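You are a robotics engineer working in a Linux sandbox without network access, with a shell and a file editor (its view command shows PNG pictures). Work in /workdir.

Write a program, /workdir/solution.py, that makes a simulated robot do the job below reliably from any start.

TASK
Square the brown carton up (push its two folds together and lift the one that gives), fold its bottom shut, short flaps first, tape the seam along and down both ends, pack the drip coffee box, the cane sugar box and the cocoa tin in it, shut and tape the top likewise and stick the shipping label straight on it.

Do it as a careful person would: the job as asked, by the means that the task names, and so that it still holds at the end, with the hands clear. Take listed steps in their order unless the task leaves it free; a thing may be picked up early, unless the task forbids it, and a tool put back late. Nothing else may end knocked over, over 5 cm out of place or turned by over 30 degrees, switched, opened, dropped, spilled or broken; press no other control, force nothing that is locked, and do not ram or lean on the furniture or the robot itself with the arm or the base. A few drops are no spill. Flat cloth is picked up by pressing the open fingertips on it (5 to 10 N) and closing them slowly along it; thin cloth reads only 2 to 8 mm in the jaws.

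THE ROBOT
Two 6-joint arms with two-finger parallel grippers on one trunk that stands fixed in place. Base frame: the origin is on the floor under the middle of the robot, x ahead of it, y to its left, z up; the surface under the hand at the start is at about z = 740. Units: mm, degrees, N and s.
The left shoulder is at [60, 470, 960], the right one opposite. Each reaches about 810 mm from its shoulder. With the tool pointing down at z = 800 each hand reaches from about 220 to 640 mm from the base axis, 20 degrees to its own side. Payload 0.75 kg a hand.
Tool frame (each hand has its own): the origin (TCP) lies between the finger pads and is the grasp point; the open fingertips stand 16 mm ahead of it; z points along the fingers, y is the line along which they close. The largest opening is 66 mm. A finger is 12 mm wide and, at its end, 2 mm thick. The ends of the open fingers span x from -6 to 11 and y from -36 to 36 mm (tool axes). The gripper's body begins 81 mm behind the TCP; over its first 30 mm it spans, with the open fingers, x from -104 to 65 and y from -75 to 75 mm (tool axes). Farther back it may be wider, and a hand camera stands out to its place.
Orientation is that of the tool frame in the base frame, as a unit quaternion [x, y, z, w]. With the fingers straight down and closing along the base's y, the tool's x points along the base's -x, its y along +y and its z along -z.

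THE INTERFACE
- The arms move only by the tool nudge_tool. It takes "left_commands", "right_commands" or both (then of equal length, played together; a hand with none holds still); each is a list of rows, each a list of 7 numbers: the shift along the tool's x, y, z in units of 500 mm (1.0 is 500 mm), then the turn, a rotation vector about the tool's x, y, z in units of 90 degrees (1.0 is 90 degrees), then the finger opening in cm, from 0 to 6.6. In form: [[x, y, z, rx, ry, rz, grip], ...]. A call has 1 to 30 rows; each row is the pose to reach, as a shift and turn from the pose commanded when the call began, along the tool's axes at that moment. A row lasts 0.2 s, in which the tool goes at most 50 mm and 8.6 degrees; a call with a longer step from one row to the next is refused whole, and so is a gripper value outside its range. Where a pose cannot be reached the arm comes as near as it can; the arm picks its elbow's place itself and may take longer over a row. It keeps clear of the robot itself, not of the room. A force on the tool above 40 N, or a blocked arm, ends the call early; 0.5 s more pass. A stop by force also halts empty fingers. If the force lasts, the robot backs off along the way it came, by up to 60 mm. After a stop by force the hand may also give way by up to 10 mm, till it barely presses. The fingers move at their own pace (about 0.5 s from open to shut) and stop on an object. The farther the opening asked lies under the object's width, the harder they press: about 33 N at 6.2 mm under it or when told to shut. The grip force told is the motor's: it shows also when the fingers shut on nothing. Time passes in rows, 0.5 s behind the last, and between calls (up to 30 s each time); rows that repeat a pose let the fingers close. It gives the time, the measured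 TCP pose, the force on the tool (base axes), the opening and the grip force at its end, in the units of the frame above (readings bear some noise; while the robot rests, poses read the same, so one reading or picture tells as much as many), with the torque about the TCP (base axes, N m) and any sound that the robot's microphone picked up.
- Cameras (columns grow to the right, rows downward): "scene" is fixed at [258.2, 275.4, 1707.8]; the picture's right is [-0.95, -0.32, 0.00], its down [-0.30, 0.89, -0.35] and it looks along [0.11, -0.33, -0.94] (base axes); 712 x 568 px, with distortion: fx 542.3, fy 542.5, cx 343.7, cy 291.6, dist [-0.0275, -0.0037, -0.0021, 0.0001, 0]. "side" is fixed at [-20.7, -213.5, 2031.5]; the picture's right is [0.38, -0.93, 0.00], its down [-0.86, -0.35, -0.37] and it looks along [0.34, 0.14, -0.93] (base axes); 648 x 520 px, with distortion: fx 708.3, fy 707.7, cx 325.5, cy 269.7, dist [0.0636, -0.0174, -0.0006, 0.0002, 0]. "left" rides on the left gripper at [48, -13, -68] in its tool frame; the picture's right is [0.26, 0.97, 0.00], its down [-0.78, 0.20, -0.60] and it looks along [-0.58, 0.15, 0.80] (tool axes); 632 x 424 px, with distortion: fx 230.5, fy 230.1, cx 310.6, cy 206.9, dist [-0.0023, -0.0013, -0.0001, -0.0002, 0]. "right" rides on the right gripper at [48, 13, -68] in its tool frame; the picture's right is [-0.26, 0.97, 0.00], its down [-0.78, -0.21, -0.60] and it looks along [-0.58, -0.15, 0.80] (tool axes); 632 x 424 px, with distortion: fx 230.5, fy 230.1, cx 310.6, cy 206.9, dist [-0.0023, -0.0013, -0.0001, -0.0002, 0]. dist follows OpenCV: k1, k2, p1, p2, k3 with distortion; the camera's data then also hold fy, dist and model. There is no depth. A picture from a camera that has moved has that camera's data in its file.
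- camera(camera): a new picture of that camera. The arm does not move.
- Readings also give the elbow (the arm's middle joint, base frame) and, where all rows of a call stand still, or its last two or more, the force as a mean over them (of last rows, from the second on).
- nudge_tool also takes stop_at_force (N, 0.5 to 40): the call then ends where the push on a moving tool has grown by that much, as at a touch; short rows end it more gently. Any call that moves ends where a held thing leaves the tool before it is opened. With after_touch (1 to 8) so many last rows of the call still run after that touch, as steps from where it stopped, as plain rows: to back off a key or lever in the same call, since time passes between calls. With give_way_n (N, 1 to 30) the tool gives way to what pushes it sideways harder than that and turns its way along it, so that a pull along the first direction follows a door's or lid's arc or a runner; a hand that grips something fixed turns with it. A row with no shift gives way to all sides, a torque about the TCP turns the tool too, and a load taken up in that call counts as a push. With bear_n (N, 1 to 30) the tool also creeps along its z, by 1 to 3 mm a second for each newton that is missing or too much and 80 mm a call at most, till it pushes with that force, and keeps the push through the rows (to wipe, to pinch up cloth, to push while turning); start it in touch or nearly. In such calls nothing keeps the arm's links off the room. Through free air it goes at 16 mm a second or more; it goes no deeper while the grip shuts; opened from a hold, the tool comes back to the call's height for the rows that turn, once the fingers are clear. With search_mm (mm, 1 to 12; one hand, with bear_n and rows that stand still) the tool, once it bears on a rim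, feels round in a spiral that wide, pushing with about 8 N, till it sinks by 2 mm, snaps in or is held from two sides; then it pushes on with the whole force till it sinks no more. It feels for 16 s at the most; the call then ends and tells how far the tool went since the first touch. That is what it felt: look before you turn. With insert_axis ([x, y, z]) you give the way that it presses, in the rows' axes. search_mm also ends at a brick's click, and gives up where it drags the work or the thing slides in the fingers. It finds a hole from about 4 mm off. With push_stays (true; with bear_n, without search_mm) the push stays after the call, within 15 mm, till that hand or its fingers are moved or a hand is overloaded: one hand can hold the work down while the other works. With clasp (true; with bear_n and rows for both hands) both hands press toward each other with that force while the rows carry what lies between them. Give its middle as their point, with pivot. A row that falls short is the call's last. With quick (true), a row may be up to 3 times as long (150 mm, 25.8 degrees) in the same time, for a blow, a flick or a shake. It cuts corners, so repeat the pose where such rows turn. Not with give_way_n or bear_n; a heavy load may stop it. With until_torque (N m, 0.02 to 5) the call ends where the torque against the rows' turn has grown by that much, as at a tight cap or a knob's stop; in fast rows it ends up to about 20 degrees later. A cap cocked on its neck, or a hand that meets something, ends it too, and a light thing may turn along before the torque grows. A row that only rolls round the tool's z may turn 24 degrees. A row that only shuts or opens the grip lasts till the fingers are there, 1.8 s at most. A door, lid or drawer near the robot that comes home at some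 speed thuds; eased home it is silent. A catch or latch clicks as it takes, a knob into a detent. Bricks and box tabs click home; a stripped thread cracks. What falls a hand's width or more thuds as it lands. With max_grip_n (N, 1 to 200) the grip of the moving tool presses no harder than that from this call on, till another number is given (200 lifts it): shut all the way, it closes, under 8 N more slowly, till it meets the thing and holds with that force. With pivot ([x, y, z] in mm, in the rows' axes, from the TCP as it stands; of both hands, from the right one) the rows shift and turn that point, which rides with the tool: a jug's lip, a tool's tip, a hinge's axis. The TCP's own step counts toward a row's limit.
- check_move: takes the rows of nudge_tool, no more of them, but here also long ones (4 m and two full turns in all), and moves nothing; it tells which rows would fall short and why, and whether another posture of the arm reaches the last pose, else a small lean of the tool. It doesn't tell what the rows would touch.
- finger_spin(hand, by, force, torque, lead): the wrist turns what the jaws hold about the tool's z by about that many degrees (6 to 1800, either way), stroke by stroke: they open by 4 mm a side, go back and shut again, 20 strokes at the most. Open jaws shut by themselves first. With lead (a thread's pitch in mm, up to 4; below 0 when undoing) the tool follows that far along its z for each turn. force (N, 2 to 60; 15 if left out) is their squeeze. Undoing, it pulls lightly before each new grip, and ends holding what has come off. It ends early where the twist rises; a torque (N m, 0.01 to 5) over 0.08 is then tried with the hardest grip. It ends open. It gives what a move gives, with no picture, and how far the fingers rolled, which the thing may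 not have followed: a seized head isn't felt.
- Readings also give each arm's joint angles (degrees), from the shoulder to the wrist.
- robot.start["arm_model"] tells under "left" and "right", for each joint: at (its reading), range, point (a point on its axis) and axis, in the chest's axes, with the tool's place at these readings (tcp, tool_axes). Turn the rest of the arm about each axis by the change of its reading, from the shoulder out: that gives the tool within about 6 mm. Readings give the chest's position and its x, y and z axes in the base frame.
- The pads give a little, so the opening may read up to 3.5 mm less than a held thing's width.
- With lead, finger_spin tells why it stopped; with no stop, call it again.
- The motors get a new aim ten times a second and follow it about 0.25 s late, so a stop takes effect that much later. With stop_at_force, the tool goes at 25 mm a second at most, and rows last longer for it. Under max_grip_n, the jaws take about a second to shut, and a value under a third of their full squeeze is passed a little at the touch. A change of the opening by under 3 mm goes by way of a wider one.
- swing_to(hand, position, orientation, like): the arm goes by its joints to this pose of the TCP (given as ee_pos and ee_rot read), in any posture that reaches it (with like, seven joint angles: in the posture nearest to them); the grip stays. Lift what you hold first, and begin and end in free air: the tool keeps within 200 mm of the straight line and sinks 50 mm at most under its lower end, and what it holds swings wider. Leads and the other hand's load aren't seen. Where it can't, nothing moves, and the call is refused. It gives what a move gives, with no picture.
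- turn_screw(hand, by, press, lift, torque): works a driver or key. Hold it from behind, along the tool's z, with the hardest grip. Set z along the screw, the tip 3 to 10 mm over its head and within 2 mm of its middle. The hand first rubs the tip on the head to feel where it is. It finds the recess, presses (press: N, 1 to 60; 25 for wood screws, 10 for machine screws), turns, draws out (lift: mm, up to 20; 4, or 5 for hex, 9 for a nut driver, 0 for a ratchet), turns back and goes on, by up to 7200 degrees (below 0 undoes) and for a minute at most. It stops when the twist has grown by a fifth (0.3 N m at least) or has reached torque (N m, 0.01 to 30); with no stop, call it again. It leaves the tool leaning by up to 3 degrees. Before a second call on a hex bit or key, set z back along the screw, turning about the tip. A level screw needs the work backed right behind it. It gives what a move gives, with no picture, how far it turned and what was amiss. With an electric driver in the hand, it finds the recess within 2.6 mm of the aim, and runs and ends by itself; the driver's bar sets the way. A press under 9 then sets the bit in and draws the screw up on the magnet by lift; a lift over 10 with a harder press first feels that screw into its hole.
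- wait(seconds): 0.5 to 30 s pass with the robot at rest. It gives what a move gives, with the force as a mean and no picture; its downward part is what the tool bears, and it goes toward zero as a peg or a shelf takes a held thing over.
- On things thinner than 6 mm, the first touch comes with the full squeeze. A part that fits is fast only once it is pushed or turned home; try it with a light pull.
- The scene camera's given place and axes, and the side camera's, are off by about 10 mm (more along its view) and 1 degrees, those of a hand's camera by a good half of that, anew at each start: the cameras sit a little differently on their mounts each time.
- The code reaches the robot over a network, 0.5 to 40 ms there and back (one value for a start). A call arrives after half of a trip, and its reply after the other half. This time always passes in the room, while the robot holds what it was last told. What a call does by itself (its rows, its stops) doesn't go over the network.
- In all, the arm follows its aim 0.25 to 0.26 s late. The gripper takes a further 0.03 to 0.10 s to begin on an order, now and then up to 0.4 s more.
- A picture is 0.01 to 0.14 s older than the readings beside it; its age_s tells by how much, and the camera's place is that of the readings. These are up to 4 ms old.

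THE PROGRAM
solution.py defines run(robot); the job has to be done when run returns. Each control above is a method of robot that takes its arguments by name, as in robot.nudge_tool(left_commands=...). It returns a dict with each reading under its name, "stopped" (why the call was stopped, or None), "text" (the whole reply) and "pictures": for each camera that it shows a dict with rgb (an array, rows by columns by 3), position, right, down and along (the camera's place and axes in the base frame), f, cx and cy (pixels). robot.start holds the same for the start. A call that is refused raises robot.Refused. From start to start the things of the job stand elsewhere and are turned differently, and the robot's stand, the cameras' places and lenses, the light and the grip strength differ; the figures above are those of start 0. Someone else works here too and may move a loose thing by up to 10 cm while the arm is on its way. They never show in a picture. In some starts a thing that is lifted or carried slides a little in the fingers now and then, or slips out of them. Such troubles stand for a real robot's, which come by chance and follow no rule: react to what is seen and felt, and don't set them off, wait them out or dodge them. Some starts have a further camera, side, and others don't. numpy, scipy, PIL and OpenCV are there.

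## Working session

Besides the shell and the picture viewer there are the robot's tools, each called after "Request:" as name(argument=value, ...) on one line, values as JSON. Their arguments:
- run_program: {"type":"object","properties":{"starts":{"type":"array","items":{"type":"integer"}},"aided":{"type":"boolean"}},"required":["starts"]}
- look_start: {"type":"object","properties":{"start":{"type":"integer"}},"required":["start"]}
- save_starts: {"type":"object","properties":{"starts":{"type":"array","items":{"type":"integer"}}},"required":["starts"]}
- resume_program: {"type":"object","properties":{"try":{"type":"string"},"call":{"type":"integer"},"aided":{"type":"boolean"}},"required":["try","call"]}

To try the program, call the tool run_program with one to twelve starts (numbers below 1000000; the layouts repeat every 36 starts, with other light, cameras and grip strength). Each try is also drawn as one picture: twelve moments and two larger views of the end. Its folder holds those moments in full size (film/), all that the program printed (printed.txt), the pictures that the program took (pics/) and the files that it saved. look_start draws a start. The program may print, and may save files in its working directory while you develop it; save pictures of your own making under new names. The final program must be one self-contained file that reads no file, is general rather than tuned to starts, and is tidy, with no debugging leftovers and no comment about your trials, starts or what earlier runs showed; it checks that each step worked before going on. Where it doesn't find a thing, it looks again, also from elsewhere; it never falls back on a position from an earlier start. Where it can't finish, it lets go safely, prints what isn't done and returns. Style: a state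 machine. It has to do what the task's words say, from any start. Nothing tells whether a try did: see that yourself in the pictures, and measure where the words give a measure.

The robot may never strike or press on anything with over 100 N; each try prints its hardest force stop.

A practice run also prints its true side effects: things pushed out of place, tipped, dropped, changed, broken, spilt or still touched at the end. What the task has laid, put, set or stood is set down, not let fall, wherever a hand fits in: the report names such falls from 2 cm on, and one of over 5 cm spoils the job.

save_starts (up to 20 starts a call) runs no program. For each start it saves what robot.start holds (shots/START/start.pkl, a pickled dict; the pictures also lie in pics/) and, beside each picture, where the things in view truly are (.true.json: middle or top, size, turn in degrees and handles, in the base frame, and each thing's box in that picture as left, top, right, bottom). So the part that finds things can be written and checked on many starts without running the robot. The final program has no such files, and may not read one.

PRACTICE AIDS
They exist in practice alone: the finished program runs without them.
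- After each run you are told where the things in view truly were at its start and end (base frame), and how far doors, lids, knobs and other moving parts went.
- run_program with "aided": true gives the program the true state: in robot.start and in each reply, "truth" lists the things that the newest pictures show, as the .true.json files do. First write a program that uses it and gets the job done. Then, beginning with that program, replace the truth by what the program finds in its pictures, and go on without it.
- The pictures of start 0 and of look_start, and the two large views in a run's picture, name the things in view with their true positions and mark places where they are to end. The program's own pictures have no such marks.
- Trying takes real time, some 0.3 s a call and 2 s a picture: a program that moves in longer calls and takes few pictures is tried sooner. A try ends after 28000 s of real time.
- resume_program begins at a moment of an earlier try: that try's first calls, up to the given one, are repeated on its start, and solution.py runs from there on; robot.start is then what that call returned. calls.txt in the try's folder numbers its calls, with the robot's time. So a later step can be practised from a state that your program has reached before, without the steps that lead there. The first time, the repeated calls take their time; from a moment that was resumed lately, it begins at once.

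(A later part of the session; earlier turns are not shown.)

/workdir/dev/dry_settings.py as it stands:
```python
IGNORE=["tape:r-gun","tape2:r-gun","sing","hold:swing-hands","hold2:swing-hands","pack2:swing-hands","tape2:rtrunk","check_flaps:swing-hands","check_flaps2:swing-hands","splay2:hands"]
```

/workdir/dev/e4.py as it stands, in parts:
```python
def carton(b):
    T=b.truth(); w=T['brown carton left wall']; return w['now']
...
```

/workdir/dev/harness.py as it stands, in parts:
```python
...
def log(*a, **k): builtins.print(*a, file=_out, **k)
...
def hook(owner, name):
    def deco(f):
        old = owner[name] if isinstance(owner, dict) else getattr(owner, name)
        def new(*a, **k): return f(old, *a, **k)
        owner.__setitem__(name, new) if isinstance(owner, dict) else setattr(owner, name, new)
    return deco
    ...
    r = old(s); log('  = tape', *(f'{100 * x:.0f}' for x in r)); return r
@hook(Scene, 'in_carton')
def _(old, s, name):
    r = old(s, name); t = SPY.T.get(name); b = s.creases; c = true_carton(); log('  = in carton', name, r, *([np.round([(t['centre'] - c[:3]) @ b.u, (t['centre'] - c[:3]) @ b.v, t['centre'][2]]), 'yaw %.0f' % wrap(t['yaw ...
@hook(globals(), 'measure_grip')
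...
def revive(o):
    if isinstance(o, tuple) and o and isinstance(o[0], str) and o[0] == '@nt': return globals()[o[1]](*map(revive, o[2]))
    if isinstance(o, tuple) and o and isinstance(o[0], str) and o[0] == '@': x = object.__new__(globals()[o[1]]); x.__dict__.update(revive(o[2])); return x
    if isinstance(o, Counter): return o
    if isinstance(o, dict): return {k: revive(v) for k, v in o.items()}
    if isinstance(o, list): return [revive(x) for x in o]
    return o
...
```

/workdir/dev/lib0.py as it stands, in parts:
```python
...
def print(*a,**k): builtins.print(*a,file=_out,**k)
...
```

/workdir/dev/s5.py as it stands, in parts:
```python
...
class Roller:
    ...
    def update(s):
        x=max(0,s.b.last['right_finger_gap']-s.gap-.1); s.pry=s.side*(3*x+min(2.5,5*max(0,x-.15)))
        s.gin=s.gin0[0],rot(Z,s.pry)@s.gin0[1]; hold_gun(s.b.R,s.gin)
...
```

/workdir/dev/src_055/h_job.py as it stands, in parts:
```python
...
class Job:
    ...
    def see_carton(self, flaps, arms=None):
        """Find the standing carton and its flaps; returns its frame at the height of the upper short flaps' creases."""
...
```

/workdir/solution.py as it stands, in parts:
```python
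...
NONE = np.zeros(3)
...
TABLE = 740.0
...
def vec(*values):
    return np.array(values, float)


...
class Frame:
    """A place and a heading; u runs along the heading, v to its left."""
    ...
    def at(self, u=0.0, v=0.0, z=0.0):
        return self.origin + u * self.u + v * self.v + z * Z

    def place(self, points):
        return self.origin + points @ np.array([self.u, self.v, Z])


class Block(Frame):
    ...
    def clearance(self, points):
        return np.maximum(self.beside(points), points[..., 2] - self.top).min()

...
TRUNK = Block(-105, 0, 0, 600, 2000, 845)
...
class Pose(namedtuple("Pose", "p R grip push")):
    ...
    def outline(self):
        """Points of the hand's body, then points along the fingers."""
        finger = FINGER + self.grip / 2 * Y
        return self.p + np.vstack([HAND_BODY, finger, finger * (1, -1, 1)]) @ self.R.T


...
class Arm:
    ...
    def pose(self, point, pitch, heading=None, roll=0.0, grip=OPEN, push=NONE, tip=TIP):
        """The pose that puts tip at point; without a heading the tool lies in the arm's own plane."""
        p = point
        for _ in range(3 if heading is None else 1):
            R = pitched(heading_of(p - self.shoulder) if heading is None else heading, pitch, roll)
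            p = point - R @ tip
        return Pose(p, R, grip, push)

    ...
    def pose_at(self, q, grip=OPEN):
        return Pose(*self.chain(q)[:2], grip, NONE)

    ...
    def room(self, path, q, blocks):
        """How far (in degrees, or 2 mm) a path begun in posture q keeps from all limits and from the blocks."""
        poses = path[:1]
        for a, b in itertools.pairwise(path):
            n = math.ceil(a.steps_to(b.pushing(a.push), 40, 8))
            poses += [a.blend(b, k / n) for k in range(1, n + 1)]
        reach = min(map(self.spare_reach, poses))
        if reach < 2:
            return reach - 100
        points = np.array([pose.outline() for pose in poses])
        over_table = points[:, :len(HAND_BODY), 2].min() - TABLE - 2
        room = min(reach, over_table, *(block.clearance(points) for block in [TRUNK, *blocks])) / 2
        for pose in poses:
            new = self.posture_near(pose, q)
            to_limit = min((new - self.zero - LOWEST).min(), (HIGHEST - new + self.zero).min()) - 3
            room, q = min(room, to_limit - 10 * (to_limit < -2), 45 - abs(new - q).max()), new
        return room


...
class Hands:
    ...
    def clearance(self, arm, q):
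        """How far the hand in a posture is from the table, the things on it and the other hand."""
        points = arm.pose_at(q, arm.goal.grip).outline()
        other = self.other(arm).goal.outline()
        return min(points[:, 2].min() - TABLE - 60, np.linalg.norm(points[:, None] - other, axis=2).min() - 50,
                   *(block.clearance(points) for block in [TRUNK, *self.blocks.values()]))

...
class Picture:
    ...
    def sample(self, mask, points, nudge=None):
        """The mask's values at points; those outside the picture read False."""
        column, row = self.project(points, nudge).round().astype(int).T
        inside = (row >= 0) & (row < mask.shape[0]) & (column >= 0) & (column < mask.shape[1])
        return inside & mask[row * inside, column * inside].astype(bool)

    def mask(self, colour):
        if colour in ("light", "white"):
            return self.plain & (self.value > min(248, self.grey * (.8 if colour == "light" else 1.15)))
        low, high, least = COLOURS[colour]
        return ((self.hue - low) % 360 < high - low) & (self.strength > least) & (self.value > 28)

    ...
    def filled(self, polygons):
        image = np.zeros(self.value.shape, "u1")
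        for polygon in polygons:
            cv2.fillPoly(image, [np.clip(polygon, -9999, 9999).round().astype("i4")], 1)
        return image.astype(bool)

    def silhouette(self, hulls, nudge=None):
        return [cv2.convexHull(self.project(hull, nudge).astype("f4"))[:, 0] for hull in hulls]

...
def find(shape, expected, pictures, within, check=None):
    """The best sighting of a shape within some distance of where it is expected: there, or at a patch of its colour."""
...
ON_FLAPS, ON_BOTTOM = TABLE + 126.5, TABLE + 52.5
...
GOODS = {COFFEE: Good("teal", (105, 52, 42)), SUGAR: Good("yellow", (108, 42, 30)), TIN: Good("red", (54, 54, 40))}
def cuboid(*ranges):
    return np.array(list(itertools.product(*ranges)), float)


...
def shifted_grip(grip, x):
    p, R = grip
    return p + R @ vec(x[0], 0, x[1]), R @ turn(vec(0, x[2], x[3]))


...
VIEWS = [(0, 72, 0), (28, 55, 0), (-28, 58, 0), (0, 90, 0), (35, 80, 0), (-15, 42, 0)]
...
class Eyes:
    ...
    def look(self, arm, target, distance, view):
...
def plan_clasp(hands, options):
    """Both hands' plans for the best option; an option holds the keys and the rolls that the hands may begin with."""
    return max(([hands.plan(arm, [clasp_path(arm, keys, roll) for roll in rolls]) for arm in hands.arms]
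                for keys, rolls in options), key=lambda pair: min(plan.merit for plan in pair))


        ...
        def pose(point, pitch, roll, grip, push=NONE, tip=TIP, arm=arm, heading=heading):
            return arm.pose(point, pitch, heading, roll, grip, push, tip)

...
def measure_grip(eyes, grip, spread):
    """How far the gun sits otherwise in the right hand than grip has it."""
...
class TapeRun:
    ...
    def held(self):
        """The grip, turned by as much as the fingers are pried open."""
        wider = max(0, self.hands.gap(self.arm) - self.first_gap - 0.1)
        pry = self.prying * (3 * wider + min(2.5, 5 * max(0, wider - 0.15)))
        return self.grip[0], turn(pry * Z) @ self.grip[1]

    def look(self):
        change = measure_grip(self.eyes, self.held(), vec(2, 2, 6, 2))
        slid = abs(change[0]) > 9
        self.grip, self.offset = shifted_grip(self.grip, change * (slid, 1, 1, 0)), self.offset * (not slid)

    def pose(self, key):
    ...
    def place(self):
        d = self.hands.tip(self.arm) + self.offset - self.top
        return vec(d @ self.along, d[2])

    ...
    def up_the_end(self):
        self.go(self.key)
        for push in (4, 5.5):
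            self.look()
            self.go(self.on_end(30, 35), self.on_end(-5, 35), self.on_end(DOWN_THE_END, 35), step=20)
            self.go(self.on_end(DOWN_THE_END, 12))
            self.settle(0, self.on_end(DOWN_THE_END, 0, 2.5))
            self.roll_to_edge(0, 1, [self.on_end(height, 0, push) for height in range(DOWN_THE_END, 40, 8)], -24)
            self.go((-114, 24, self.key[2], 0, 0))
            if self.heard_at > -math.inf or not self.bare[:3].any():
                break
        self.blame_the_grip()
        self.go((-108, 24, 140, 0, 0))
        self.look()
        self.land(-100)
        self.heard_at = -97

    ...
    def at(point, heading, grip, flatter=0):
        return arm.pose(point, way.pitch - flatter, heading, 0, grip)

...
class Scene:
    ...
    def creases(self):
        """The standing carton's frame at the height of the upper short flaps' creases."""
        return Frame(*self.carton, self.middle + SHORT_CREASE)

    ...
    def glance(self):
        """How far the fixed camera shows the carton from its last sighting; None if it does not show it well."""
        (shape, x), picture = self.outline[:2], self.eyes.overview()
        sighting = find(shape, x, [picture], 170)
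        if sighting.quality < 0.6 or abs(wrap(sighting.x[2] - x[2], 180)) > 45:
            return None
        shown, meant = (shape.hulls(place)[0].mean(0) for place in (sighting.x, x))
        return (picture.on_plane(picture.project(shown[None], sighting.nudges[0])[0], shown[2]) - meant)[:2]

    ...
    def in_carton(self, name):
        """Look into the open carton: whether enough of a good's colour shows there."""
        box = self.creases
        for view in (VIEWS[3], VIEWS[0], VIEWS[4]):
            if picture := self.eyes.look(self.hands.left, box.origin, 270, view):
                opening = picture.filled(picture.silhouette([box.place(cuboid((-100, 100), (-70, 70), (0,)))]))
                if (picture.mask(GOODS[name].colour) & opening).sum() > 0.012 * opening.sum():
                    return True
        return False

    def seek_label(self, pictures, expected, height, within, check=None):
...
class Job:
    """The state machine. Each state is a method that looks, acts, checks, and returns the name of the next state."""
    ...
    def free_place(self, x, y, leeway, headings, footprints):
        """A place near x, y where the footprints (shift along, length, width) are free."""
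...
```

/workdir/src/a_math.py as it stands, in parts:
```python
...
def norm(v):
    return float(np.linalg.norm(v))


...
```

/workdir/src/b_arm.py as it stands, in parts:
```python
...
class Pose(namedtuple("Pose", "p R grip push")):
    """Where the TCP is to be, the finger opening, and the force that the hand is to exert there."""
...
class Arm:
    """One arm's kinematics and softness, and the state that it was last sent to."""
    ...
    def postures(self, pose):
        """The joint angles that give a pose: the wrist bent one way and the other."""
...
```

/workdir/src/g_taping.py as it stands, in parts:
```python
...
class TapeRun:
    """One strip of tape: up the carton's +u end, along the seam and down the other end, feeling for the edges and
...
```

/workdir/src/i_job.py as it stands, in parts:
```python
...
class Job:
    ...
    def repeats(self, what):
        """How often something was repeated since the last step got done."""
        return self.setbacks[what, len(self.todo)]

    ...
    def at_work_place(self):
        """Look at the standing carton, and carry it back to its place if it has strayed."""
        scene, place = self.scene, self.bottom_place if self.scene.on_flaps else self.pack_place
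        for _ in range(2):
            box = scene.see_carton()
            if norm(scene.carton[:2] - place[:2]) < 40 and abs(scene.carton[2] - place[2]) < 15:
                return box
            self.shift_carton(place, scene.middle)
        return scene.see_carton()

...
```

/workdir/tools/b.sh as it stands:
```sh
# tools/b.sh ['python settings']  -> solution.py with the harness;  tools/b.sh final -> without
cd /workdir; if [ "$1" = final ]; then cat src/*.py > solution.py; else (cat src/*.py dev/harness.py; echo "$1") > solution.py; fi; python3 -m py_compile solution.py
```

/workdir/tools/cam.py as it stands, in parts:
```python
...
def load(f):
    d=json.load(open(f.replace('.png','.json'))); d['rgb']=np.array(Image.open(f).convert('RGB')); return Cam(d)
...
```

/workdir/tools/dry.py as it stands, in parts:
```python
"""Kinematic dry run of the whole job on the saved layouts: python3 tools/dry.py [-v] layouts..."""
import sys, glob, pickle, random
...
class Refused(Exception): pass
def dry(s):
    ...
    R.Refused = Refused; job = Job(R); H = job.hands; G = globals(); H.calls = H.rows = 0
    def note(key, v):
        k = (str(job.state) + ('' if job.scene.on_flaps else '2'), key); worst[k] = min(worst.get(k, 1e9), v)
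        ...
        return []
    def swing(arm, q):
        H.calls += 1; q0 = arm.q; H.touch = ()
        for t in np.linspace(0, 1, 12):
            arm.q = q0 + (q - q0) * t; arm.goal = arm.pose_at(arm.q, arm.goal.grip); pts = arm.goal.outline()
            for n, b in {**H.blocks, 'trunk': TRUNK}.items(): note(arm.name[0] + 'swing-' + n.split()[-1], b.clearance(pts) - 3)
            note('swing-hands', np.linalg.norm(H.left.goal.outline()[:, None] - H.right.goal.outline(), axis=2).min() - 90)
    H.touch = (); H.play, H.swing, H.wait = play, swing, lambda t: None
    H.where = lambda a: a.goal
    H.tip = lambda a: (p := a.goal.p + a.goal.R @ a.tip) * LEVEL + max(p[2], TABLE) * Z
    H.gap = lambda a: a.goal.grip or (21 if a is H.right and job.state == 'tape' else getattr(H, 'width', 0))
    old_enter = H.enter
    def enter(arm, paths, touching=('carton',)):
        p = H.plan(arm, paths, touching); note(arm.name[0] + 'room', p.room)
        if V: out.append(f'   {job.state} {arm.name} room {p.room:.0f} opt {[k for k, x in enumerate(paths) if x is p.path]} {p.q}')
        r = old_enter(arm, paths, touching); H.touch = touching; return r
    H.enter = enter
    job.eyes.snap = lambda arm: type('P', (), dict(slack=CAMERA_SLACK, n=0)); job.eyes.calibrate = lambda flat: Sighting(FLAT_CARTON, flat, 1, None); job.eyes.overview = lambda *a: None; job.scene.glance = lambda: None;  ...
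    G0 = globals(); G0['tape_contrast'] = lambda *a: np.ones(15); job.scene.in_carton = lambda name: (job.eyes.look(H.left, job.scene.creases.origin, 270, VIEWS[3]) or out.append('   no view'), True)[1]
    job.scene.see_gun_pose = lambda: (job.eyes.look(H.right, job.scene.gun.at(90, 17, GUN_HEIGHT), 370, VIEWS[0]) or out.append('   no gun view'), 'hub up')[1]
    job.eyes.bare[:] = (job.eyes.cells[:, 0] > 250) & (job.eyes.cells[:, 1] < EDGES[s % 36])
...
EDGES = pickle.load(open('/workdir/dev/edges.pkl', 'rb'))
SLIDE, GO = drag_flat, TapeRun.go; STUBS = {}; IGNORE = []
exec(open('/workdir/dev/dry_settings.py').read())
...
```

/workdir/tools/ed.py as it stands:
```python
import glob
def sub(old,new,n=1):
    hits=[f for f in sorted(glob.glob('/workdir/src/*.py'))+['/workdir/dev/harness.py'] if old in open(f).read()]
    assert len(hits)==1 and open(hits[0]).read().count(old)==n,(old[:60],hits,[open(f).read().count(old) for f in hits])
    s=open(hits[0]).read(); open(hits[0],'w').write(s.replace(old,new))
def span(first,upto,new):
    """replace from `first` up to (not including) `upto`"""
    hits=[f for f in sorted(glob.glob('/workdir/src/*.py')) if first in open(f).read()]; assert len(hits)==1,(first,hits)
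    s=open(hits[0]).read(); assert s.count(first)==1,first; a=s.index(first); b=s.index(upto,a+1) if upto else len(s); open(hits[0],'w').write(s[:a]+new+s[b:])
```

View /workdir/view/m.png

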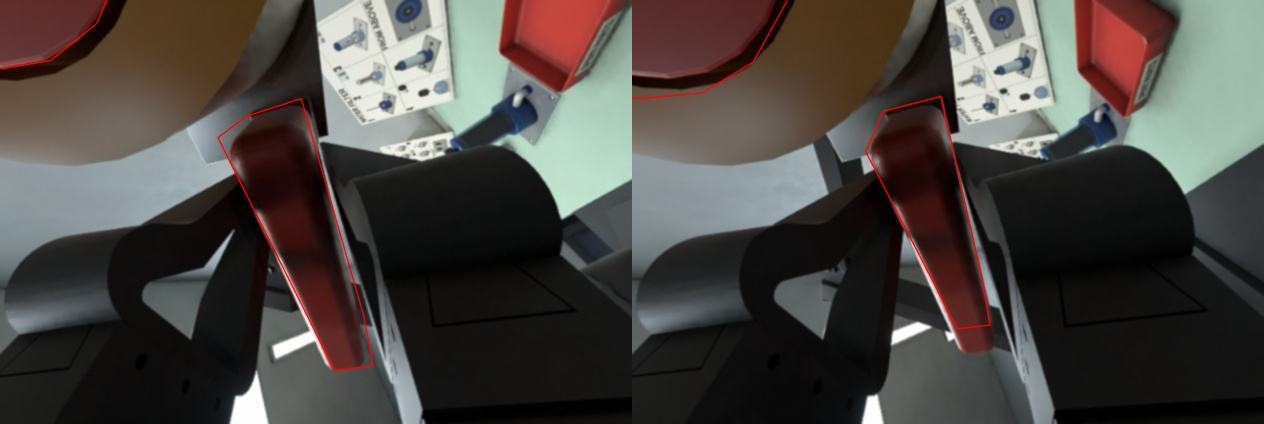

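```bash
cd /workdir && python3 - <<'E'
import glob,re
n=0
for f in sorted(glob.glob('/workdir/runs/0[67]*/out.txt')):
    L=[l for l in open(f) if re.match(r'   t\d|  fit|!!|#',l)]
    for i,l in enumerate(L):
        if l.startswith('  fit') and 'want 128 -4' in L[i-1]:
            n+=1; seg=[]
            for x in L[i+1:]:
                if x[0]=='#': break
                seg.append(x)
            if any('want 128 -38' in x for x in seg):
                print(f.split('/')[3], ' '.join((lambda m: f"{m[1]},{m[2]},v{m[3]}"+('R' if 'rip' in x else '')+(' |' if 'want 128 -38' in x else ''))(m) for x in seg if (m:=re.search(r'true (\S+) (\S+) v (\S+)',x)))[:420])
print(n)
E
```

```text
060_start16 125,-14,v3 122,-18,v4 121,-13,v5 121,-23,v2 121,-32,v1 122,-41,v2 122,-49,v3 132,-48,v-4 | 129,-12,v-12 121,-16,v-8R 121,-12,v-9 121,-11,v-7 121,-18,v-10 121,-26,v-10R 120,-36,v-9 121,-45,v-11 123,-56,v-12 120,-61,v-11 121,-66,v-11 122,-65,v-12 125,-63,v-11 161,-50,v-10 -210,33,v13
073_start42 121,-1,v-3 122,-9,v-6 122,-6,v-6 122,-6,v-7 121,-14,v-5 121,-21,v-3 121,-30,v-8 122,-42,v-8 132,-36,v-14 | 130,2,v-22 121,-1,v-20 121,-1,v-21 114,7,v-20 114,6,v-22 113,8,v-22 114,6,v-25 114,6,v-25 130,-26,v-29 | 133,2,v-7 117,5,v-3 111,10,v-7 98,12,v-3 84,12,v-5 122,9,v-14R -214,60,v-20
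073_start42 124,-11,v30 122,-13,v28 121,-11,v26 122,-16,v26 122,-25,v27 121,-34,v27 121,-44,v25 130,-45,v24 | 127,-6,v13 121,-11,v17 122,-7,v17 123,-8,v16 121,-16,v15 121,-25,v16 121,-32,v17 120,-43,v17 133,-41,v15 | 125,-3,v37 122,-6,v37 121,-5,v36 122,-14,v36 121,-22,v37 122,-32,v36 120,-44,v35 130,-42,v33 | 122,-55,v35 121,-59,v36 120,-64,v33 119,-62,v34 123,-61,v34 159,-49,v33 -208,31,v31
91
```

```bash
cd /workdir && python3 - <<'E'
exec(open('/workdir/tools/ed.py').read())
sub('''    def look(self):
        change = measure_grip(self.eyes, self.held(), vec(2, 2, 6, 2))
        slid = abs(change[0]) > 9
        self.grip, self.offset = shifted_grip(self.grip, change * (slid, 1, 1, 0)), self.offset * (not slid)
''','''    def look(self, trust=1.0):
        """Correct the grip by a share of what the hand's camera shows; by all of it if the gun has slid."""
        change = measure_grip(self.eyes, self.held(), vec(2, 2, 6, 2))
        if abs(change[0]) > 9:
            self.grip, self.offset = shifted_grip(self.grip, change * (1, 1, 1, 0)), NONE
        else:
            self.grip = shifted_grip(self.grip, change * (0, trust, trust, 0))
''')
sub('''        self.look()
        self.prying, self.heard_at = 1''','''        self.look(0.4)
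        self.prying, self.heard_at = 1''')
sub('''            room, q = min(room, to_limit - 10 * (to_limit < -2), 45 - abs(new - q).max()), new
''','''            as_read = TRUNK.clearance(self.pose_at(new - self.zero, pose.grip).outline()) / 2 + 2
            room, q = min(room, to_limit - 10 * (to_limit < -2), as_read, 45 - abs(new - q).max()), new
''')
sub('''        sighting = find(shape, x, [picture], 170)
''','''        stiff = shape._replace(spread=np.r_[shape.spread[:3], np.full(len(x) - 3, 0.2)])
        sighting = find(stiff, x, [picture], 170)
''')
sub('''        box = self.creases
        for view in (VIEWS[3], VIEWS[0], VIEWS[4]):
            if picture := self.eyes.look(self.hands.left, box.origin, 270, view):
                opening = picture.filled(picture.silhouette([box.place(cuboid((-100, 100), (-70, 70), (0,)))]))
                if (picture.mask(GOODS[name].colour) & opening).sum() > 0.012 * opening.sum():
                    return True
        return False
''','''        box, (colour, (length, width, _)) = self.creases, GOODS[name]
        opening = box.place(cuboid(range(-99, 100, 2), range(-69, 70, 2), (0,)))
        for view in (VIEWS[3], VIEWS[0], VIEWS[4]):
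            picture = self.eyes.look(self.hands.left, box.origin, 270, view)
            if picture and 4 * picture.sample(picture.mask(colour), opening).sum() > 0.25 * length * width:
                return True
        return False
''')
s=open('dev/harness.py').read()
s=s.replace('''@hook(Scene, 'in_carton')
def _(old, s, name):
    r = old(s, name); t''','''@hook(Eyes, 'snap')
def _(old, s, arm):
    global LAST; LAST = old(s, arm); return LAST
@hook(Scene, 'in_carton')
def _(old, s, name):
    r = old(s, name); o = s.creases.place(cuboid(range(-99, 100, 2), range(-69, 70, 2), (0,))); cv2.imwrite(f'see_{LAST.n:04d}.jpg', LAST.rgb[..., ::-1] - 4)
    log('  = shares', *['%.2f' % (4 * LAST.sample(LAST.mask(g.colour), o).sum() / g.size[0] / g.size[1]) for g in GOODS.values()]); t''')
open('dev/harness.py','w').write(s)
E
grep -n "spread\[0\] < 10" dev/harness.py | head -2; tools/b.sh
cat > /tmp/t27.py <<'E'
import sys; sys.argv=['x']; 
exec(open('/workdir/solution.py').read())
d,T=pickle.load(open('/workdir/runs/073_start27/state_150.pkl','rb')); d=d[2]; h=d.pop('hands')
class R: start=pickle.load(open('/workdir/shots/27/start.pkl','rb'))
job=Job(R)
for a,b in zip(job.hands.arms, revive(h[1])): a.__dict__.update(b.__dict__)
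job.hands.blocks=revive(h[2]); job.scene.__dict__.update(revive(d.pop('scene'))); d.pop('eyes'); job.__dict__.update(revive(d))
def rooms(c):
    tube=Frame(*c); start,end=tube.at(0)[:2],job.bottom_place
    keys = [(*start, TABLE + 88, tube.heading, 0, 21), (*start, TABLE + 183, tube.heading, 0, 7),
                (*(start + end[:2]) / 2, TABLE + 175, (tube.heading + end[2]) / 2, -45, 0),
                (*end[:2], ON_FLAPS + 50, end[2], -90, 3.5), (*end[:2], ON_FLAPS - 1, end[2], -90, 7)]
    for r in (45,-45): t=time.time(); print(c,r,[round(p.room,1) for p in plan_clasp(job.hands,[(keys,(r,))])],time.time()-t)
rooms(vec(340.6,-49.4,-76)); place=job.free_place(385, -55, 60, (-88,), [(0, 250, 290)]); rooms(place)
start=vec(340.6,-49.4,-76)
keys = [(*pose[:2], TABLE+88 + z, pose[2], 0, 25) for pose, z in ((start, 0), (start, 15), (place, 15), (place, -1))]
print([p.room for p in plan_clasp(job.hands,[(keys,(0,180))])])
E
python3 /tmp/t27.py
```

```text
76:    if cov is not None or shape.spread[0] < 10: overlay(shape, r, pictures); log(f'  fit {[p.n for p in pictures]} q {r.quality:.2f}', r.x)
!! [340.6 -49.4 -76. ] 45 [np.float64(-1.9), np.float64(12.2)] 0.035555362701416016
!! [340.6 -49.4 -76. ] -45 [np.float64(-5.4), np.float64(-26.7)] 0.03514885902404785
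!! [ 385. -115.  -88.] 45 [np.float64(2.0), np.float64(12.2)] 0.04207491874694824
!! [ 385. -115.  -88.] -45 [np.float64(-5.4), np.float64(-26.7)] 0.0379636287689209
!! [np.float64(9.728575085099038), 14]
```

```bash
cd /workdir && python3 - <<'E'
exec(open('/workdir/tools/ed.py').read())
sub("pose.grip).outline()) / 2 + 2","pose.grip).outline()) / 2")
E
python3 - <<'E'
import glob,re,pickle
exec(open('/workdir/src/a_math.py').read()); exec(open('/workdir/src/b_arm.py').read())
np.set_printoptions(precision=1,suppress=True,linewidth=170)
Zs={}
for f in sorted(glob.glob('/workdir/runs/0[4-7]*/out.txt')):
    c=re.findall(r'cal (\w+) \[([^\]]*)\]',open(f).read())
    if len(c)>=2: Zs[int(f.split('start')[1].split('/')[0])]={a:vec(*map(float,z.split())) for a,z in c}
pickle.dump(Zs,open('/workdir/dev/zeros.pkl','wb'))
arm=Arm('left',-1); pose=arm.pose(vec(300,80,800),25,-52); q=min(arm.postures(pose),key=lambda q:abs(q[3]))
o=sorted((tuple(np.round(pose.p-arm.pose_at(q-z['left']).p).astype(int).tolist()),s) for s,z in Zs.items())
print(len(o),o)
# least clearance as read, in real runs
for d in sorted(glob.glob('/workdir/runs/07[023]_*')):
    log=pickle.load(open(d+'/log.pkl','rb'))[0]; st=[(int(l.split()[1]),l.split()[2]) for l in open(d+'/out.txt') if l[0]=='#']; best={}
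    for k,_,r in log:
        if 'left_ee_pos' in r:
            for a in ('left','right'):
                c=TRUNK.clearance(Pose(vec(*r[a+'_ee_pos']),Rotation.from_quat(r[a+'_ee_rot']).as_matrix(),r[a+'_finger_gap'],NONE).outline())
                key=[n for j,n in st if j<k][-1]+':'+a[0]
                if c<3: best[key]=min(best.get(key,99),round(c))
    if best: print(d[-11:],best)
E
```

```text
59 [((-18, -14, 5), 42), ((-16, -13, 5), 6), ((-15, -15, 5), 7), ((-15, -10, 3), 36), ((-13, -15, 5), 43), ((-13, -10, 4), 0), ((-10, -9, 8), 54), ((-10, -4, 3), 21), ((-10, -3, 1), 19), ((-10, -2, -9), 30), ((-10, -2, 0), 55), ((-9, -8, 8), 18), ((-7, -5, 4), 52), ((-7, -4, 3), 16), ((-6, -2, -2), 22), ((-6, -1, -3), 47), ((-6, 0, -3), 11), ((-6, 0, -2), 58), ((-6, 1, -2), 48), ((-6, 1, -2), 120), ((-6, 2, -1), 84), ((-5, -2, 5), 38), ((-4, -2, 4), 2), ((-4, 2, -3), 29), ((-2, -1, 6), 25), ((-2, 2, 3), 41), ((-2, 3, 4), 5), ((-1, 3, -3), 24), ((0, -3, 6), 28), ((0, -2, 9), 14), ((0, -2, 10), 31), ((0, 0, 10), 50), ((0, 1, -1), 3), ((0, 1, -1), 39), ((1, 0, 6), 33), ((1, 4, 4), 17), ((1, 4, 4), 53), ((4, 2, 7), 8), ((4, 3, 5), 80), ((4, 11, -9), 37), ((6, 2, 7), 20), ((6, 4, 5), 44), ((6, 6, 2), 9), ((6, 6, 3), 45), ((6, 11, -9), 1), ((7, 4, 6), 23), ((8, 4, 6), 35), ((8, 5, 5), 32), ((9, 3, 12), 26), ((9, 7, 9), 13), ((9, 8, 10), 49), ((9, 10, 0), 34), ((13, 16, 1), 15), ((14, 15, 0), 51), ((14, 16, -3), 27), ((16, 13, 6), 4), ((17, 12, 7), 40), ((22, 20, -6), 46), ((23, 20, -6), 10)]
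070_start20 {'shut:l': -3, 'tape:r': -3}
070_start23 {'shut:l': -2}
070_start26 {'shut:l': -6}
070_start31 {'shut:l': -1}
070_start32 {'shut:l': -1}
070_start34 {'shut:l': -7}
070_start38 {'stand_up:l': -4}
072_start27 {'square:l': -6, 'stand_up:l': -10}
072_start37 {'shut:l': 1}
072_start40 {'stand_up:l': -1, 'shut:l': -5, 'tape:r': 1}
072_start41 {'shut:l': 3}
072_start43 {'shut:l': -1}
072_start44 {'shut:l': -6}
072_start45 {'shut:l': -6}
072_start46 {'turn_over:l': -7, 'shut:l': -5}
073_start27 {'stand_up:l': -13}
073_start32 {'shut:l': 0}
073_start42 {'tape:r': -7}
073_start49 {'shut:l': -4}
073_start50 {'shut:l': 1}
073_start51 {'turn_over:l': -1, 'shut:l': -3}
073_start52 {'stick_label:l': -7}
073_start53 {'shut:l': -5}
073_start54 {'shut:l': -4, 'tape:r': -2}
073_start80 {'shut:l': -4}
```

```bash
cd /workdir && python3 - <<'E'
s=open('tools/dry.py').read()
if 'zeros.pkl' not in s:
    s=s.replace("    def note(key, v):","    ZS = pickle.load(open('/workdir/dev/zeros.pkl', 'rb'))\n    for a in H.arms: a.zero = next((z[a.name] for k, z in ZS.items() if k % 36 == s % 36), a.zero)\n    def note(key, v):",1)
    s=s.replace("    H.where = lambda a: a.goal\n","    H.where = lambda a: a.goal\n    old_feel = H.feel_down; H.feel_down = lambda *a: None if job.state in ('clear_table', 'pack') else old_feel(*a)\n    def drag_(hands, name, good, shift): DRAG(hands, name, good, shift); W[GOODS[name].colour][:2] += shift[:2]\n    G['drag_good'] = drag_\n",1)
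    s=s.replace("SLIDE, GO = drag_flat, TapeRun.go;","SLIDE, GO, DRAG = drag_flat, TapeRun.go, drag_good;")
    s=s.replace("        if V: out.append(","        if V and (p.room < 1 or paths.index(p.path) if 0 else p.room < 1 or paths[0] is not p.path): out.append(")
    open('tools/dry.py','w').write(s)
E
for f in runs/07[023]_*/out.txt; do awk '/^#/{s=$3} s=="stand_up" && /enter.*left/{printf "%s ", $5; exit}' $f; done; echo; time python3 tools/dry.py -v 10 27 4 6 2>&1 | cut -c1-200
```

```text
5 5 5 5 5 5 5 5 5 -3 5 -7 5 5 5 5 5 5 5 5 5 5 0 5 2 5 5 5 5 5 2 5 5 5 
10 flat [ 385. -115.  -85.] bot [378. -55. -56.] pack [375. -20. -50.] carried 3 calls 425 rows 1943
   square:lD=-4 stand_up:lD=-8 turn_over:lroom=-4 shut2:lroom=-2 shut2:ltrunk=-4 stick_label2:hands=-7
   clear_table left cane sugar box to [340. 385.   0.] spare 104
   clear_table left drip coffee box to [480. 385.   0.] spare 117
   clear_table left room 10 opt [2] [ 36.  36.  68.  12.  63. -44.]
   clear_table left cocoa tin to [320. 280. -45.] spare 11
   turn_over left room -4 opt [0] [ 44.   8. 128. -75. -39. -79.]
   shut left room -2 opt [0] [ 60.  -2. 147.  -0. -33.  -0.]
   stick_label left room 14 opt [1] [ 54.  18. 128.  71. -54.  55.]
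27 flat [ 375. -125.  -75.] bot [378. -55. -56.] pack [375. -20. -50.] carried 2 calls 414 rows 1861
   shut2:lroom=-2 shut2:ltrunk=-4 stick_label2:hands=-4
   clear_table left room 14 opt [1] [ 62.  39.  65. -13.  87. 131.]
   clear_table left cane sugar box to [340. 325.   0.] spare 48
   clear_table left room 14 opt [1] [ 51.  27.  83. -13.  57.  46.]
   clear_table left cocoa tin to [540. 325.   0.] spare 84
   stand_up left room 0 opt [0] [ 60.  13. 137.  10. -41. -54.]
   turn_over left room -0 opt [0] [ 44.   8. 128. -75. -39. -79.]
   shut left room -2 opt [0] [ 60.  -2. 147.  -0. -33.  -0.]
   stick_label left room 10 opt [6] [ 35.  31. 114. -37. -50. -52.]
4 flat [ 375. -155.  -75.] bot [378. -55. -56.] pack [375. -20. -50.] carried 3 calls 426 rows 1949
   stand_up:lroom=-1 shut2:lroom=-4 shut2:ltrunk=-4 stick_label2:hands=-11
   clear_table left cane sugar box to [340. 370.   0.] spare 89
   clear_table left drip coffee box to [480. 355.   0.] spare 132
   clear_table left room 12 opt [5] [ 5.28732546e+01  3.01543642e+01  8.30355878e+01  3.46653015e-15
  3.48100480e+01 -5.77889403e-16]
   clear_table left cocoa tin to [320. 265. -45.] spare 9
   stand_up left room -1 opt [0] [ 62.62601254  16.41402112 131.71133797  14.59495823 -38.26226582
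 -57.18840405]
   turn_over left room 0 opt [0] [ 43.79795483   8.00518229 128.36326227 -74.69165512 -38.724907
 -79.40875204]
   shut left room -4 opt [0] [ 60.09497961  -1.75529547 147.03263933  -0.         -33.27734386
  -0.        ]
6 flat [ 375. -165.  -75.] bot [368. -65. -56.] pack [365. -40. -54.] carried 3 calls 424 rows 1942
   stand_up:ltrunk=-1 shut2:ltrunk=-3 stick_label2:hands=-6
   clear_table left cocoa tin to [320. 280. -45.] spare 28
   clear_table left drip coffee box to [460. 295.   0.] spare 78
   clear_table left room 6 opt [12] [ 61.18785478  36.94903307  80.34868245 -50.40939447  30.36821776
  69.44629585]
   clear_table left cane sugar box to [580. 265. -45.] spare 26
   tape right room 14 opt [4] [-1.96103709e+01  1.47710430e+01  1.04348121e+02  1.73588166e-15
  6.08808356e+01  1.54389629e+02]
   tape right room 14 opt [4] [-1.96103709e+01  1.47710430e+01  1.04348121e+02  1.73588166e-15
  6.08808356e+01  1.54389629e+02]
   shut left room 1 opt [0] [ 6.10653899e+01 -1.25222203e-01  1.44880692e+02 -0.00000000e+00
 -3.27554695e+01 -0.00000000e+00]
   shut right room 14 opt [1] [13.16600846 38.98900121 80.51072136 65.66438505 88.12151091 58.79337844]
   tape right room 14 opt [4] [-1.96103709e+01  1.47710430e+01  1.04348121e+02  1.73588166e-15
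  6.08808356e+01  1.54389629e+02]
   tape right room 14 opt [4] [-1.96103709e+01  1.47710430e+01  1.04348121e+02  1.73588166e-15
  6.08808356e+01  1.54389629e+02]
   stick_label left room 14 opt [2] [  65.29780087   16.14692279  132.66984175   60.99156365  -52.51434953
 -111.47134138]
real	0m25.612s
user	0m47.058s
sys	0m0.138s
```

```bash
cd /workdir && python3 - <<'E'
exec(open('/workdir/tools/ed.py').read())
sub('''        """Look at the standing carton, and carry it back to its place if it has strayed."""
        scene, place = self.scene, self.bottom_place if self.scene.on_flaps else self.pack_place
        for _ in range(2):
            box = scene.see_carton()
            if norm(scene.carton[:2] - place[:2]) < 40 and abs(scene.carton[2] - place[2]) < 15:
''','''        """Look at the standing carton, and carry it back to its place if it has strayed; less is let pass where the
        state has met setbacks."""
        scene, place = self.scene, self.bottom_place if self.scene.on_flaps else self.pack_place
        mm, degrees = (15, 6) if self.repeats(self.state) + self.repeats("taping") > 1 else (40, 15)
        for _ in range(2):
            box = scene.see_carton()
            if norm(scene.carton[:2] - place[:2]) < mm and abs(scene.carton[2] - place[2]) < degrees:
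''')
E
tools/b.sh && cp -r src dev/src_075
```

```text
(no output)
```

Request:
run_program(starts=[27,52,60,61,64,65,69,71,63,82,76,78], aided=true)

```text
start 27: the program ran to its end; ended at 943 s after 635 calls; force stops 0; side effects: none; picture: runs/075_start27/film.png
truly, at the start (base frame, mm): brown carton middle [394.0, -151.0, 742.0], turned -73.0 degrees; drip coffee box middle [479.0, 223.0, 761.0], turned -63.0 degrees; brown carton inside top [351.0, -164.0, 818.0], turned -73.0 degrees; cane sugar box middle [335.0, 78.0, 755.0], turned -113.0 degrees; cocoa tin middle [438.0, 91.0, 760.0], turned 79.0 degrees; shipping label middle [551.0, 65.0, 815.0], turned -91.0 degrees; brown carton left bottom flap middle [304.0, -147.0, 748.0], turned to 0.0 degrees (shut 90.0, open 0.0); brown carton front bottom flap middle [309.0, -177.0, 742.0], turned to 0.0 degrees (shut 90.0, open 0.0); brown carton left wall middle [385.0, -122.0, 748.0], turned to 2.0 degrees (shut 90.0, open 0.0); brown carton back bottom flap middle [353.0, -320.0, 751.0], turned to 0.0 degrees (shut 90.0, open 0.0); brown carton left top flap middle [467.0, -98.0, 748.0], turned to 0.0 degrees (shut 90.0, open 0.0); brown carton back wall middle [438.0, -295.0, 751.0], turned to 178.0 degrees (shut 90.0, open 0.0); brown carton front top flap middle [479.0, -125.0, 742.0], turned to 0.0 degrees (shut 90.0, open 0.0); brown carton back top flap middle [523.0, -269.0, 751.0], turned to 0.0 degrees (shut 90.0, open 0.0); label feeder middle [584.0, 65.0, 777.0], turned -91.0 degrees
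truly, at the end (base frame, mm): brown carton middle [441.0, 32.0, 792.0], turned -50.0 degrees; drip coffee box middle [351.0, 18.0, 768.0], turned -50.0 degrees; cane sugar box middle [349.0, 20.0, 804.0], turned 131.0 degrees; cocoa tin middle [414.0, -54.0, 767.0], turned 56.0 degrees; shipping label middle [410.0, 13.0, 845.0], turned -137.0 degrees
truly, parts that move: brown carton left bottom flap turns from 90 (shut) to 0 (open) degrees: 0 at the start, 0 to 125.2 on the way, 89.7 at the end; brown carton front bottom flap turns from 90 (shut) to 0 (open) degrees: 0 at the start, 0 to 90.3 on the way, 90 at the end; brown carton left wall turns from 90 (shut) to 0 (open) degrees: 2 at the start, 2 to 134.9 on the way, 89.9 at the end; brown carton back bottom flap turns from 90 (shut) to 0 (open) degrees: 0 at the start, 0 to 90.3 on the way, 90 at the end; brown carton left top flap turns from 90 (shut) to 0 (open) degrees: 0 at the start, -53.5 to 104.3 on the way, 90 at the end; brown carton back wall turns from 90 (shut) to 0 (open) degrees: 178 at the start, 45.1 to 178 on the way, 90.1 at the end; brown carton front top flap turns from 90 (shut) to 0 (open) degrees: 0 at the start, -53.8 to 90.3 on the way, 90.3 at the end; brown carton back top flap turns from 90 (shut) to 0 (open) degrees: 0 at the start, -48.9 to 90.3 on the way, 89.7 at the end
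[ WARN:0@1043.878] global loadsave.cpp:1063 imwrite_ Unsupported depth image for selected encoder is fallbacked to CV_8U.

start 52: the program ran to its end; ended at 1021 s after 672 calls; force stops 0; side effects: none; picture: runs/075_start52/film.png
truly, at the start (base frame, mm): brown carton middle [413.0, -185.0, 742.0], turned -84.0 degrees; drip coffee box middle [323.0, 15.0, 761.0], turned -70.0 degrees; brown carton inside top [369.0, -190.0, 818.0], turned -84.0 degrees; cane sugar box middle [351.0, 242.0, 755.0], turned -77.0 degrees; cocoa tin middle [464.0, 45.0, 760.0], turned 93.0 degrees; shipping label middle [571.0, 64.0, 815.0], turned -58.0 degrees; brown carton left bottom flap middle [326.0, -164.0, 748.0], turned to 0.0 degrees (shut 90.0, open 0.0); brown carton left wall middle [410.0, -155.0, 748.0], turned to 2.0 degrees (shut 90.0, open 0.0); brown carton front bottom flap middle [325.0, -195.0, 742.0], turned to 0.0 degrees (shut 90.0, open 0.0); brown carton back bottom flap middle [341.0, -344.0, 751.0], turned to 0.0 degrees (shut 90.0, open 0.0); brown carton back wall middle [429.0, -334.0, 751.0], turned to 178.0 degrees (shut 90.0, open 0.0); brown carton left top flap middle [495.0, -146.0, 748.0], turned to 0.0 degrees (shut 90.0, open 0.0); brown carton front top flap middle [502.0, -176.0, 742.0], turned to 0.0 degrees (shut 90.0, open 0.0); brown carton right bottom flap middle [348.0, -373.0, 744.0], turned to -0.0 degrees (shut 90.0, open 0.0); brown carton right wall middle [432.0, -364.0, 744.0], turned to 2.0 degrees (shut 90.0, open 0.0); brown carton back top flap middle [518.0, -325.0, 751.0], turned to 0.0 degrees (shut 90.0, open 0.0)
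truly, at the end (base frame, mm): brown carton middle [442.0, -61.0, 792.0], turned -63.0 degrees; drip coffee box middle [350.0, -56.0, 768.0], turned -61.0 degrees; brown carton inside top [373.0, -96.0, 748.0], turned -63.0 degrees; cane sugar box middle [350.0, -56.0, 804.0], turned -62.0 degrees; cocoa tin middle [394.0, -141.0, 767.0], turned 34.0 degrees; shipping label middle [414.0, -81.0, 845.0], turned -151.0 degrees
truly, parts that move: brown carton left bottom flap turns from 90 (shut) to 0 (open) degrees: 0 at the start, 0 to 124.2 on the way, 89.7 at the end; brown carton left wall turns from 90 (shut) to 0 (open) degrees: 2 at the start, 2 to 135 on the way, 90 at the end; brown carton front bottom flap turns from 90 (shut) to 0 (open) degrees: 0 at the start, -0.1 to 90.3 on the way, 90 at the end; brown carton back bottom flap turns from 90 (shut) to 0 (open) degrees: 0 at the start, -1 to 90.3 on the way, 90 at the end; brown carton back wall turns from 90 (shut) to 0 (open) degrees: 178 at the start, 45 to 178 on the way, 90 at the end; brown carton left top flap turns from 90 (shut) to 0 (open) degrees: 0 at the start, -52.3 to 104.3 on the way, 89.9 at the end; brown carton front top flap turns from 90 (shut) to 0 (open) degrees: 0 at the start, -50 to 90.3 on the way, 90.2 at the end; brown carton right bottom flap turns from 90 (shut) to 0 (open) degrees: -0 at the start, -0 to 119.2 on the way, 89.7 at the end
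[ WARN:0@1096.917] global loadsave.cpp:1063 imwrite_ Unsupported depth image for selected encoder is fallbacked to CV_8U.

start 60: the program ran to its end; ended at 958 s after 637 calls; force stops 0; side effects: none; picture: runs/075_start60/film.png
truly, at the start (base frame, mm): brown carton middle [435.0, -163.0, 742.0], turned -97.0 degrees; drip coffee box middle [256.0, 26.0, 761.0], turned -162.0 degrees; brown carton inside top [391.0, -157.0, 818.0], turned -97.0 degrees; cane sugar box middle [390.0, 54.0, 755.0], turned -16.0 degrees; cocoa tin middle [311.0, 159.0, 760.0], turned 67.0 degrees; shipping label middle [436.0, 169.0, 815.0], turned -84.0 degrees; label feeder middle [469.0, 172.0, 777.0], turned -84.0 degrees; brown carton back wall middle [416.0, -311.0, 751.0], turned to 178.0 degrees (shut 90.0, open 0.0); brown carton back bottom flap middle [328.0, -300.0, 751.0], turned to 0.0 degrees (shut 90.0, open 0.0); brown carton left wall middle [439.0, -133.0, 748.0], turned to 2.0 degrees (shut 90.0, open 0.0); brown carton front bottom flap middle [347.0, -151.0, 742.0], turned to 0.0 degrees (shut 90.0, open 0.0); brown carton left bottom flap middle [355.0, -122.0, 748.0], turned to 0.0 degrees (shut 90.0, open 0.0); brown carton back top flap middle [504.0, -323.0, 751.0], turned to 0.0 degrees (shut 90.0, open 0.0); brown carton front top flap middle [523.0, -174.0, 742.0], turned to 0.0 degrees (shut 90.0, open 0.0); brown carton left top flap middle [523.0, -143.0, 748.0], turned to 0.0 degrees (shut 90.0, open 0.0); leaflet middle [691.0, -219.0, 873.0], turned -100.0 degrees
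truly, at the end (base frame, mm): brown carton middle [425.0, 4.0, 792.0], turned -55.0 degrees; drip coffee box middle [336.0, -5.0, 768.0], turned -55.0 degrees; brown carton inside top [362.0, -40.0, 748.0], turned -55.0 degrees; cane sugar box middle [336.0, -5.0, 804.0], turned -56.0 degrees; cocoa tin middle [391.0, -87.0, 767.0], turned 50.0 degrees; shipping label middle [393.0, -17.0, 845.0], turned -145.0 degrees
truly, parts that move: brown carton back wall turns from 90 (shut) to 0 (open) degrees: 178 at the start, 45 to 178 on the way, 90.2 at the end; brown carton back bottom flap turns from 90 (shut) to 0 (open) degrees: 0 at the start, -1.4 to 90.3 on the way, 90 at the end; brown carton left wall turns from 90 (shut) to 0 (open) degrees: 2 at the start, 2 to 135 on the way, 89.8 at the end; brown carton front bottom flap turns from 90 (shut) to 0 (open) degrees: 0 at the start, 0 to 90.3 on the way, 90 at the end; brown carton left bottom flap turns from 90 (shut) to 0 (open) degrees: 0 at the start, 0 to 123.5 on the way, 89.7 at the end; brown carton back top flap turns from 90 (shut) to 0 (open) degrees: 0 at the start, -46.8 to 90.3 on the way, 89.7 at the end; brown carton front top flap turns from 90 (shut) to 0 (open) degrees: 0 at the start, -50.7 to 90.3 on the way, 90.3 at the end; brown carton left top flap turns from 90 (shut) to 0 (open) degrees: 0 at the start, -53 to 104.3 on the way, 90 at the end
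[ WARN:0@1065.704] global loadsave.cpp:1063 imwrite_ Unsupported depth image for selected encoder is fallbacked to CV_8U.

start 61: the program ran to its end; ended at 1194 s after 810 calls; force stops 0; side effects: none; picture: runs/075_start61/film.png
truly, at the start (base frame, mm): brown carton middle [483.0, -97.0, 742.0], turned -90.0 degrees; drip coffee box middle [352.0, 211.0, 761.0], turned 163.0 degrees; brown carton inside top [438.0, -97.0, 818.0], turned -90.0 degrees; cane sugar box middle [469.0, 259.0, 755.0], turned 62.0 degrees; cocoa tin middle [591.0, 87.0, 760.0], turned -147.0 degrees; shipping label middle [581.0, 208.0, 815.0], turned -90.0 degrees; brown carton front bottom flap middle [394.0, -97.0, 742.0], turned to 0.0 degrees (shut 90.0, open 0.0); brown carton left bottom flap middle [398.0, -67.0, 748.0], turned to 0.0 degrees (shut 90.0, open 0.0); brown carton back bottom flap middle [394.0, -247.0, 751.0], turned to 0.0 degrees (shut 90.0, open 0.0); brown carton left wall middle [483.0, -67.0, 748.0], turned to 2.0 degrees (shut 90.0, open 0.0); brown carton back wall middle [483.0, -247.0, 751.0], turned to 178.0 degrees (shut 90.0, open 0.0); label feeder middle [614.0, 208.0, 777.0], turned -90.0 degrees; brown carton left top flap middle [568.0, -67.0, 748.0], turned to 0.0 degrees (shut 90.0, open 0.0); brown carton front top flap middle [572.0, -97.0, 742.0], turned to 0.0 degrees (shut 90.0, open 0.0); brown carton back top flap middle [572.0, -247.0, 751.0], turned to 0.0 degrees (shut 90.0, open 0.0); scrap tray middle [473.0, 555.0, 754.0], turned -90.0 degrees
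truly, at the end (base frame, mm): brown carton middle [436.0, 22.0, 792.0], turned -55.0 degrees; drip coffee box middle [346.0, 18.0, 768.0], turned 125.0 degrees; brown carton inside top [373.0, -22.0, 748.0], turned -55.0 degrees; cane sugar box middle [346.0, 16.0, 804.0], turned -55.0 degrees; cocoa tin middle [403.0, -64.0, 767.0], turned -176.0 degrees; shipping label middle [404.0, 5.0, 845.0], turned -145.0 degrees
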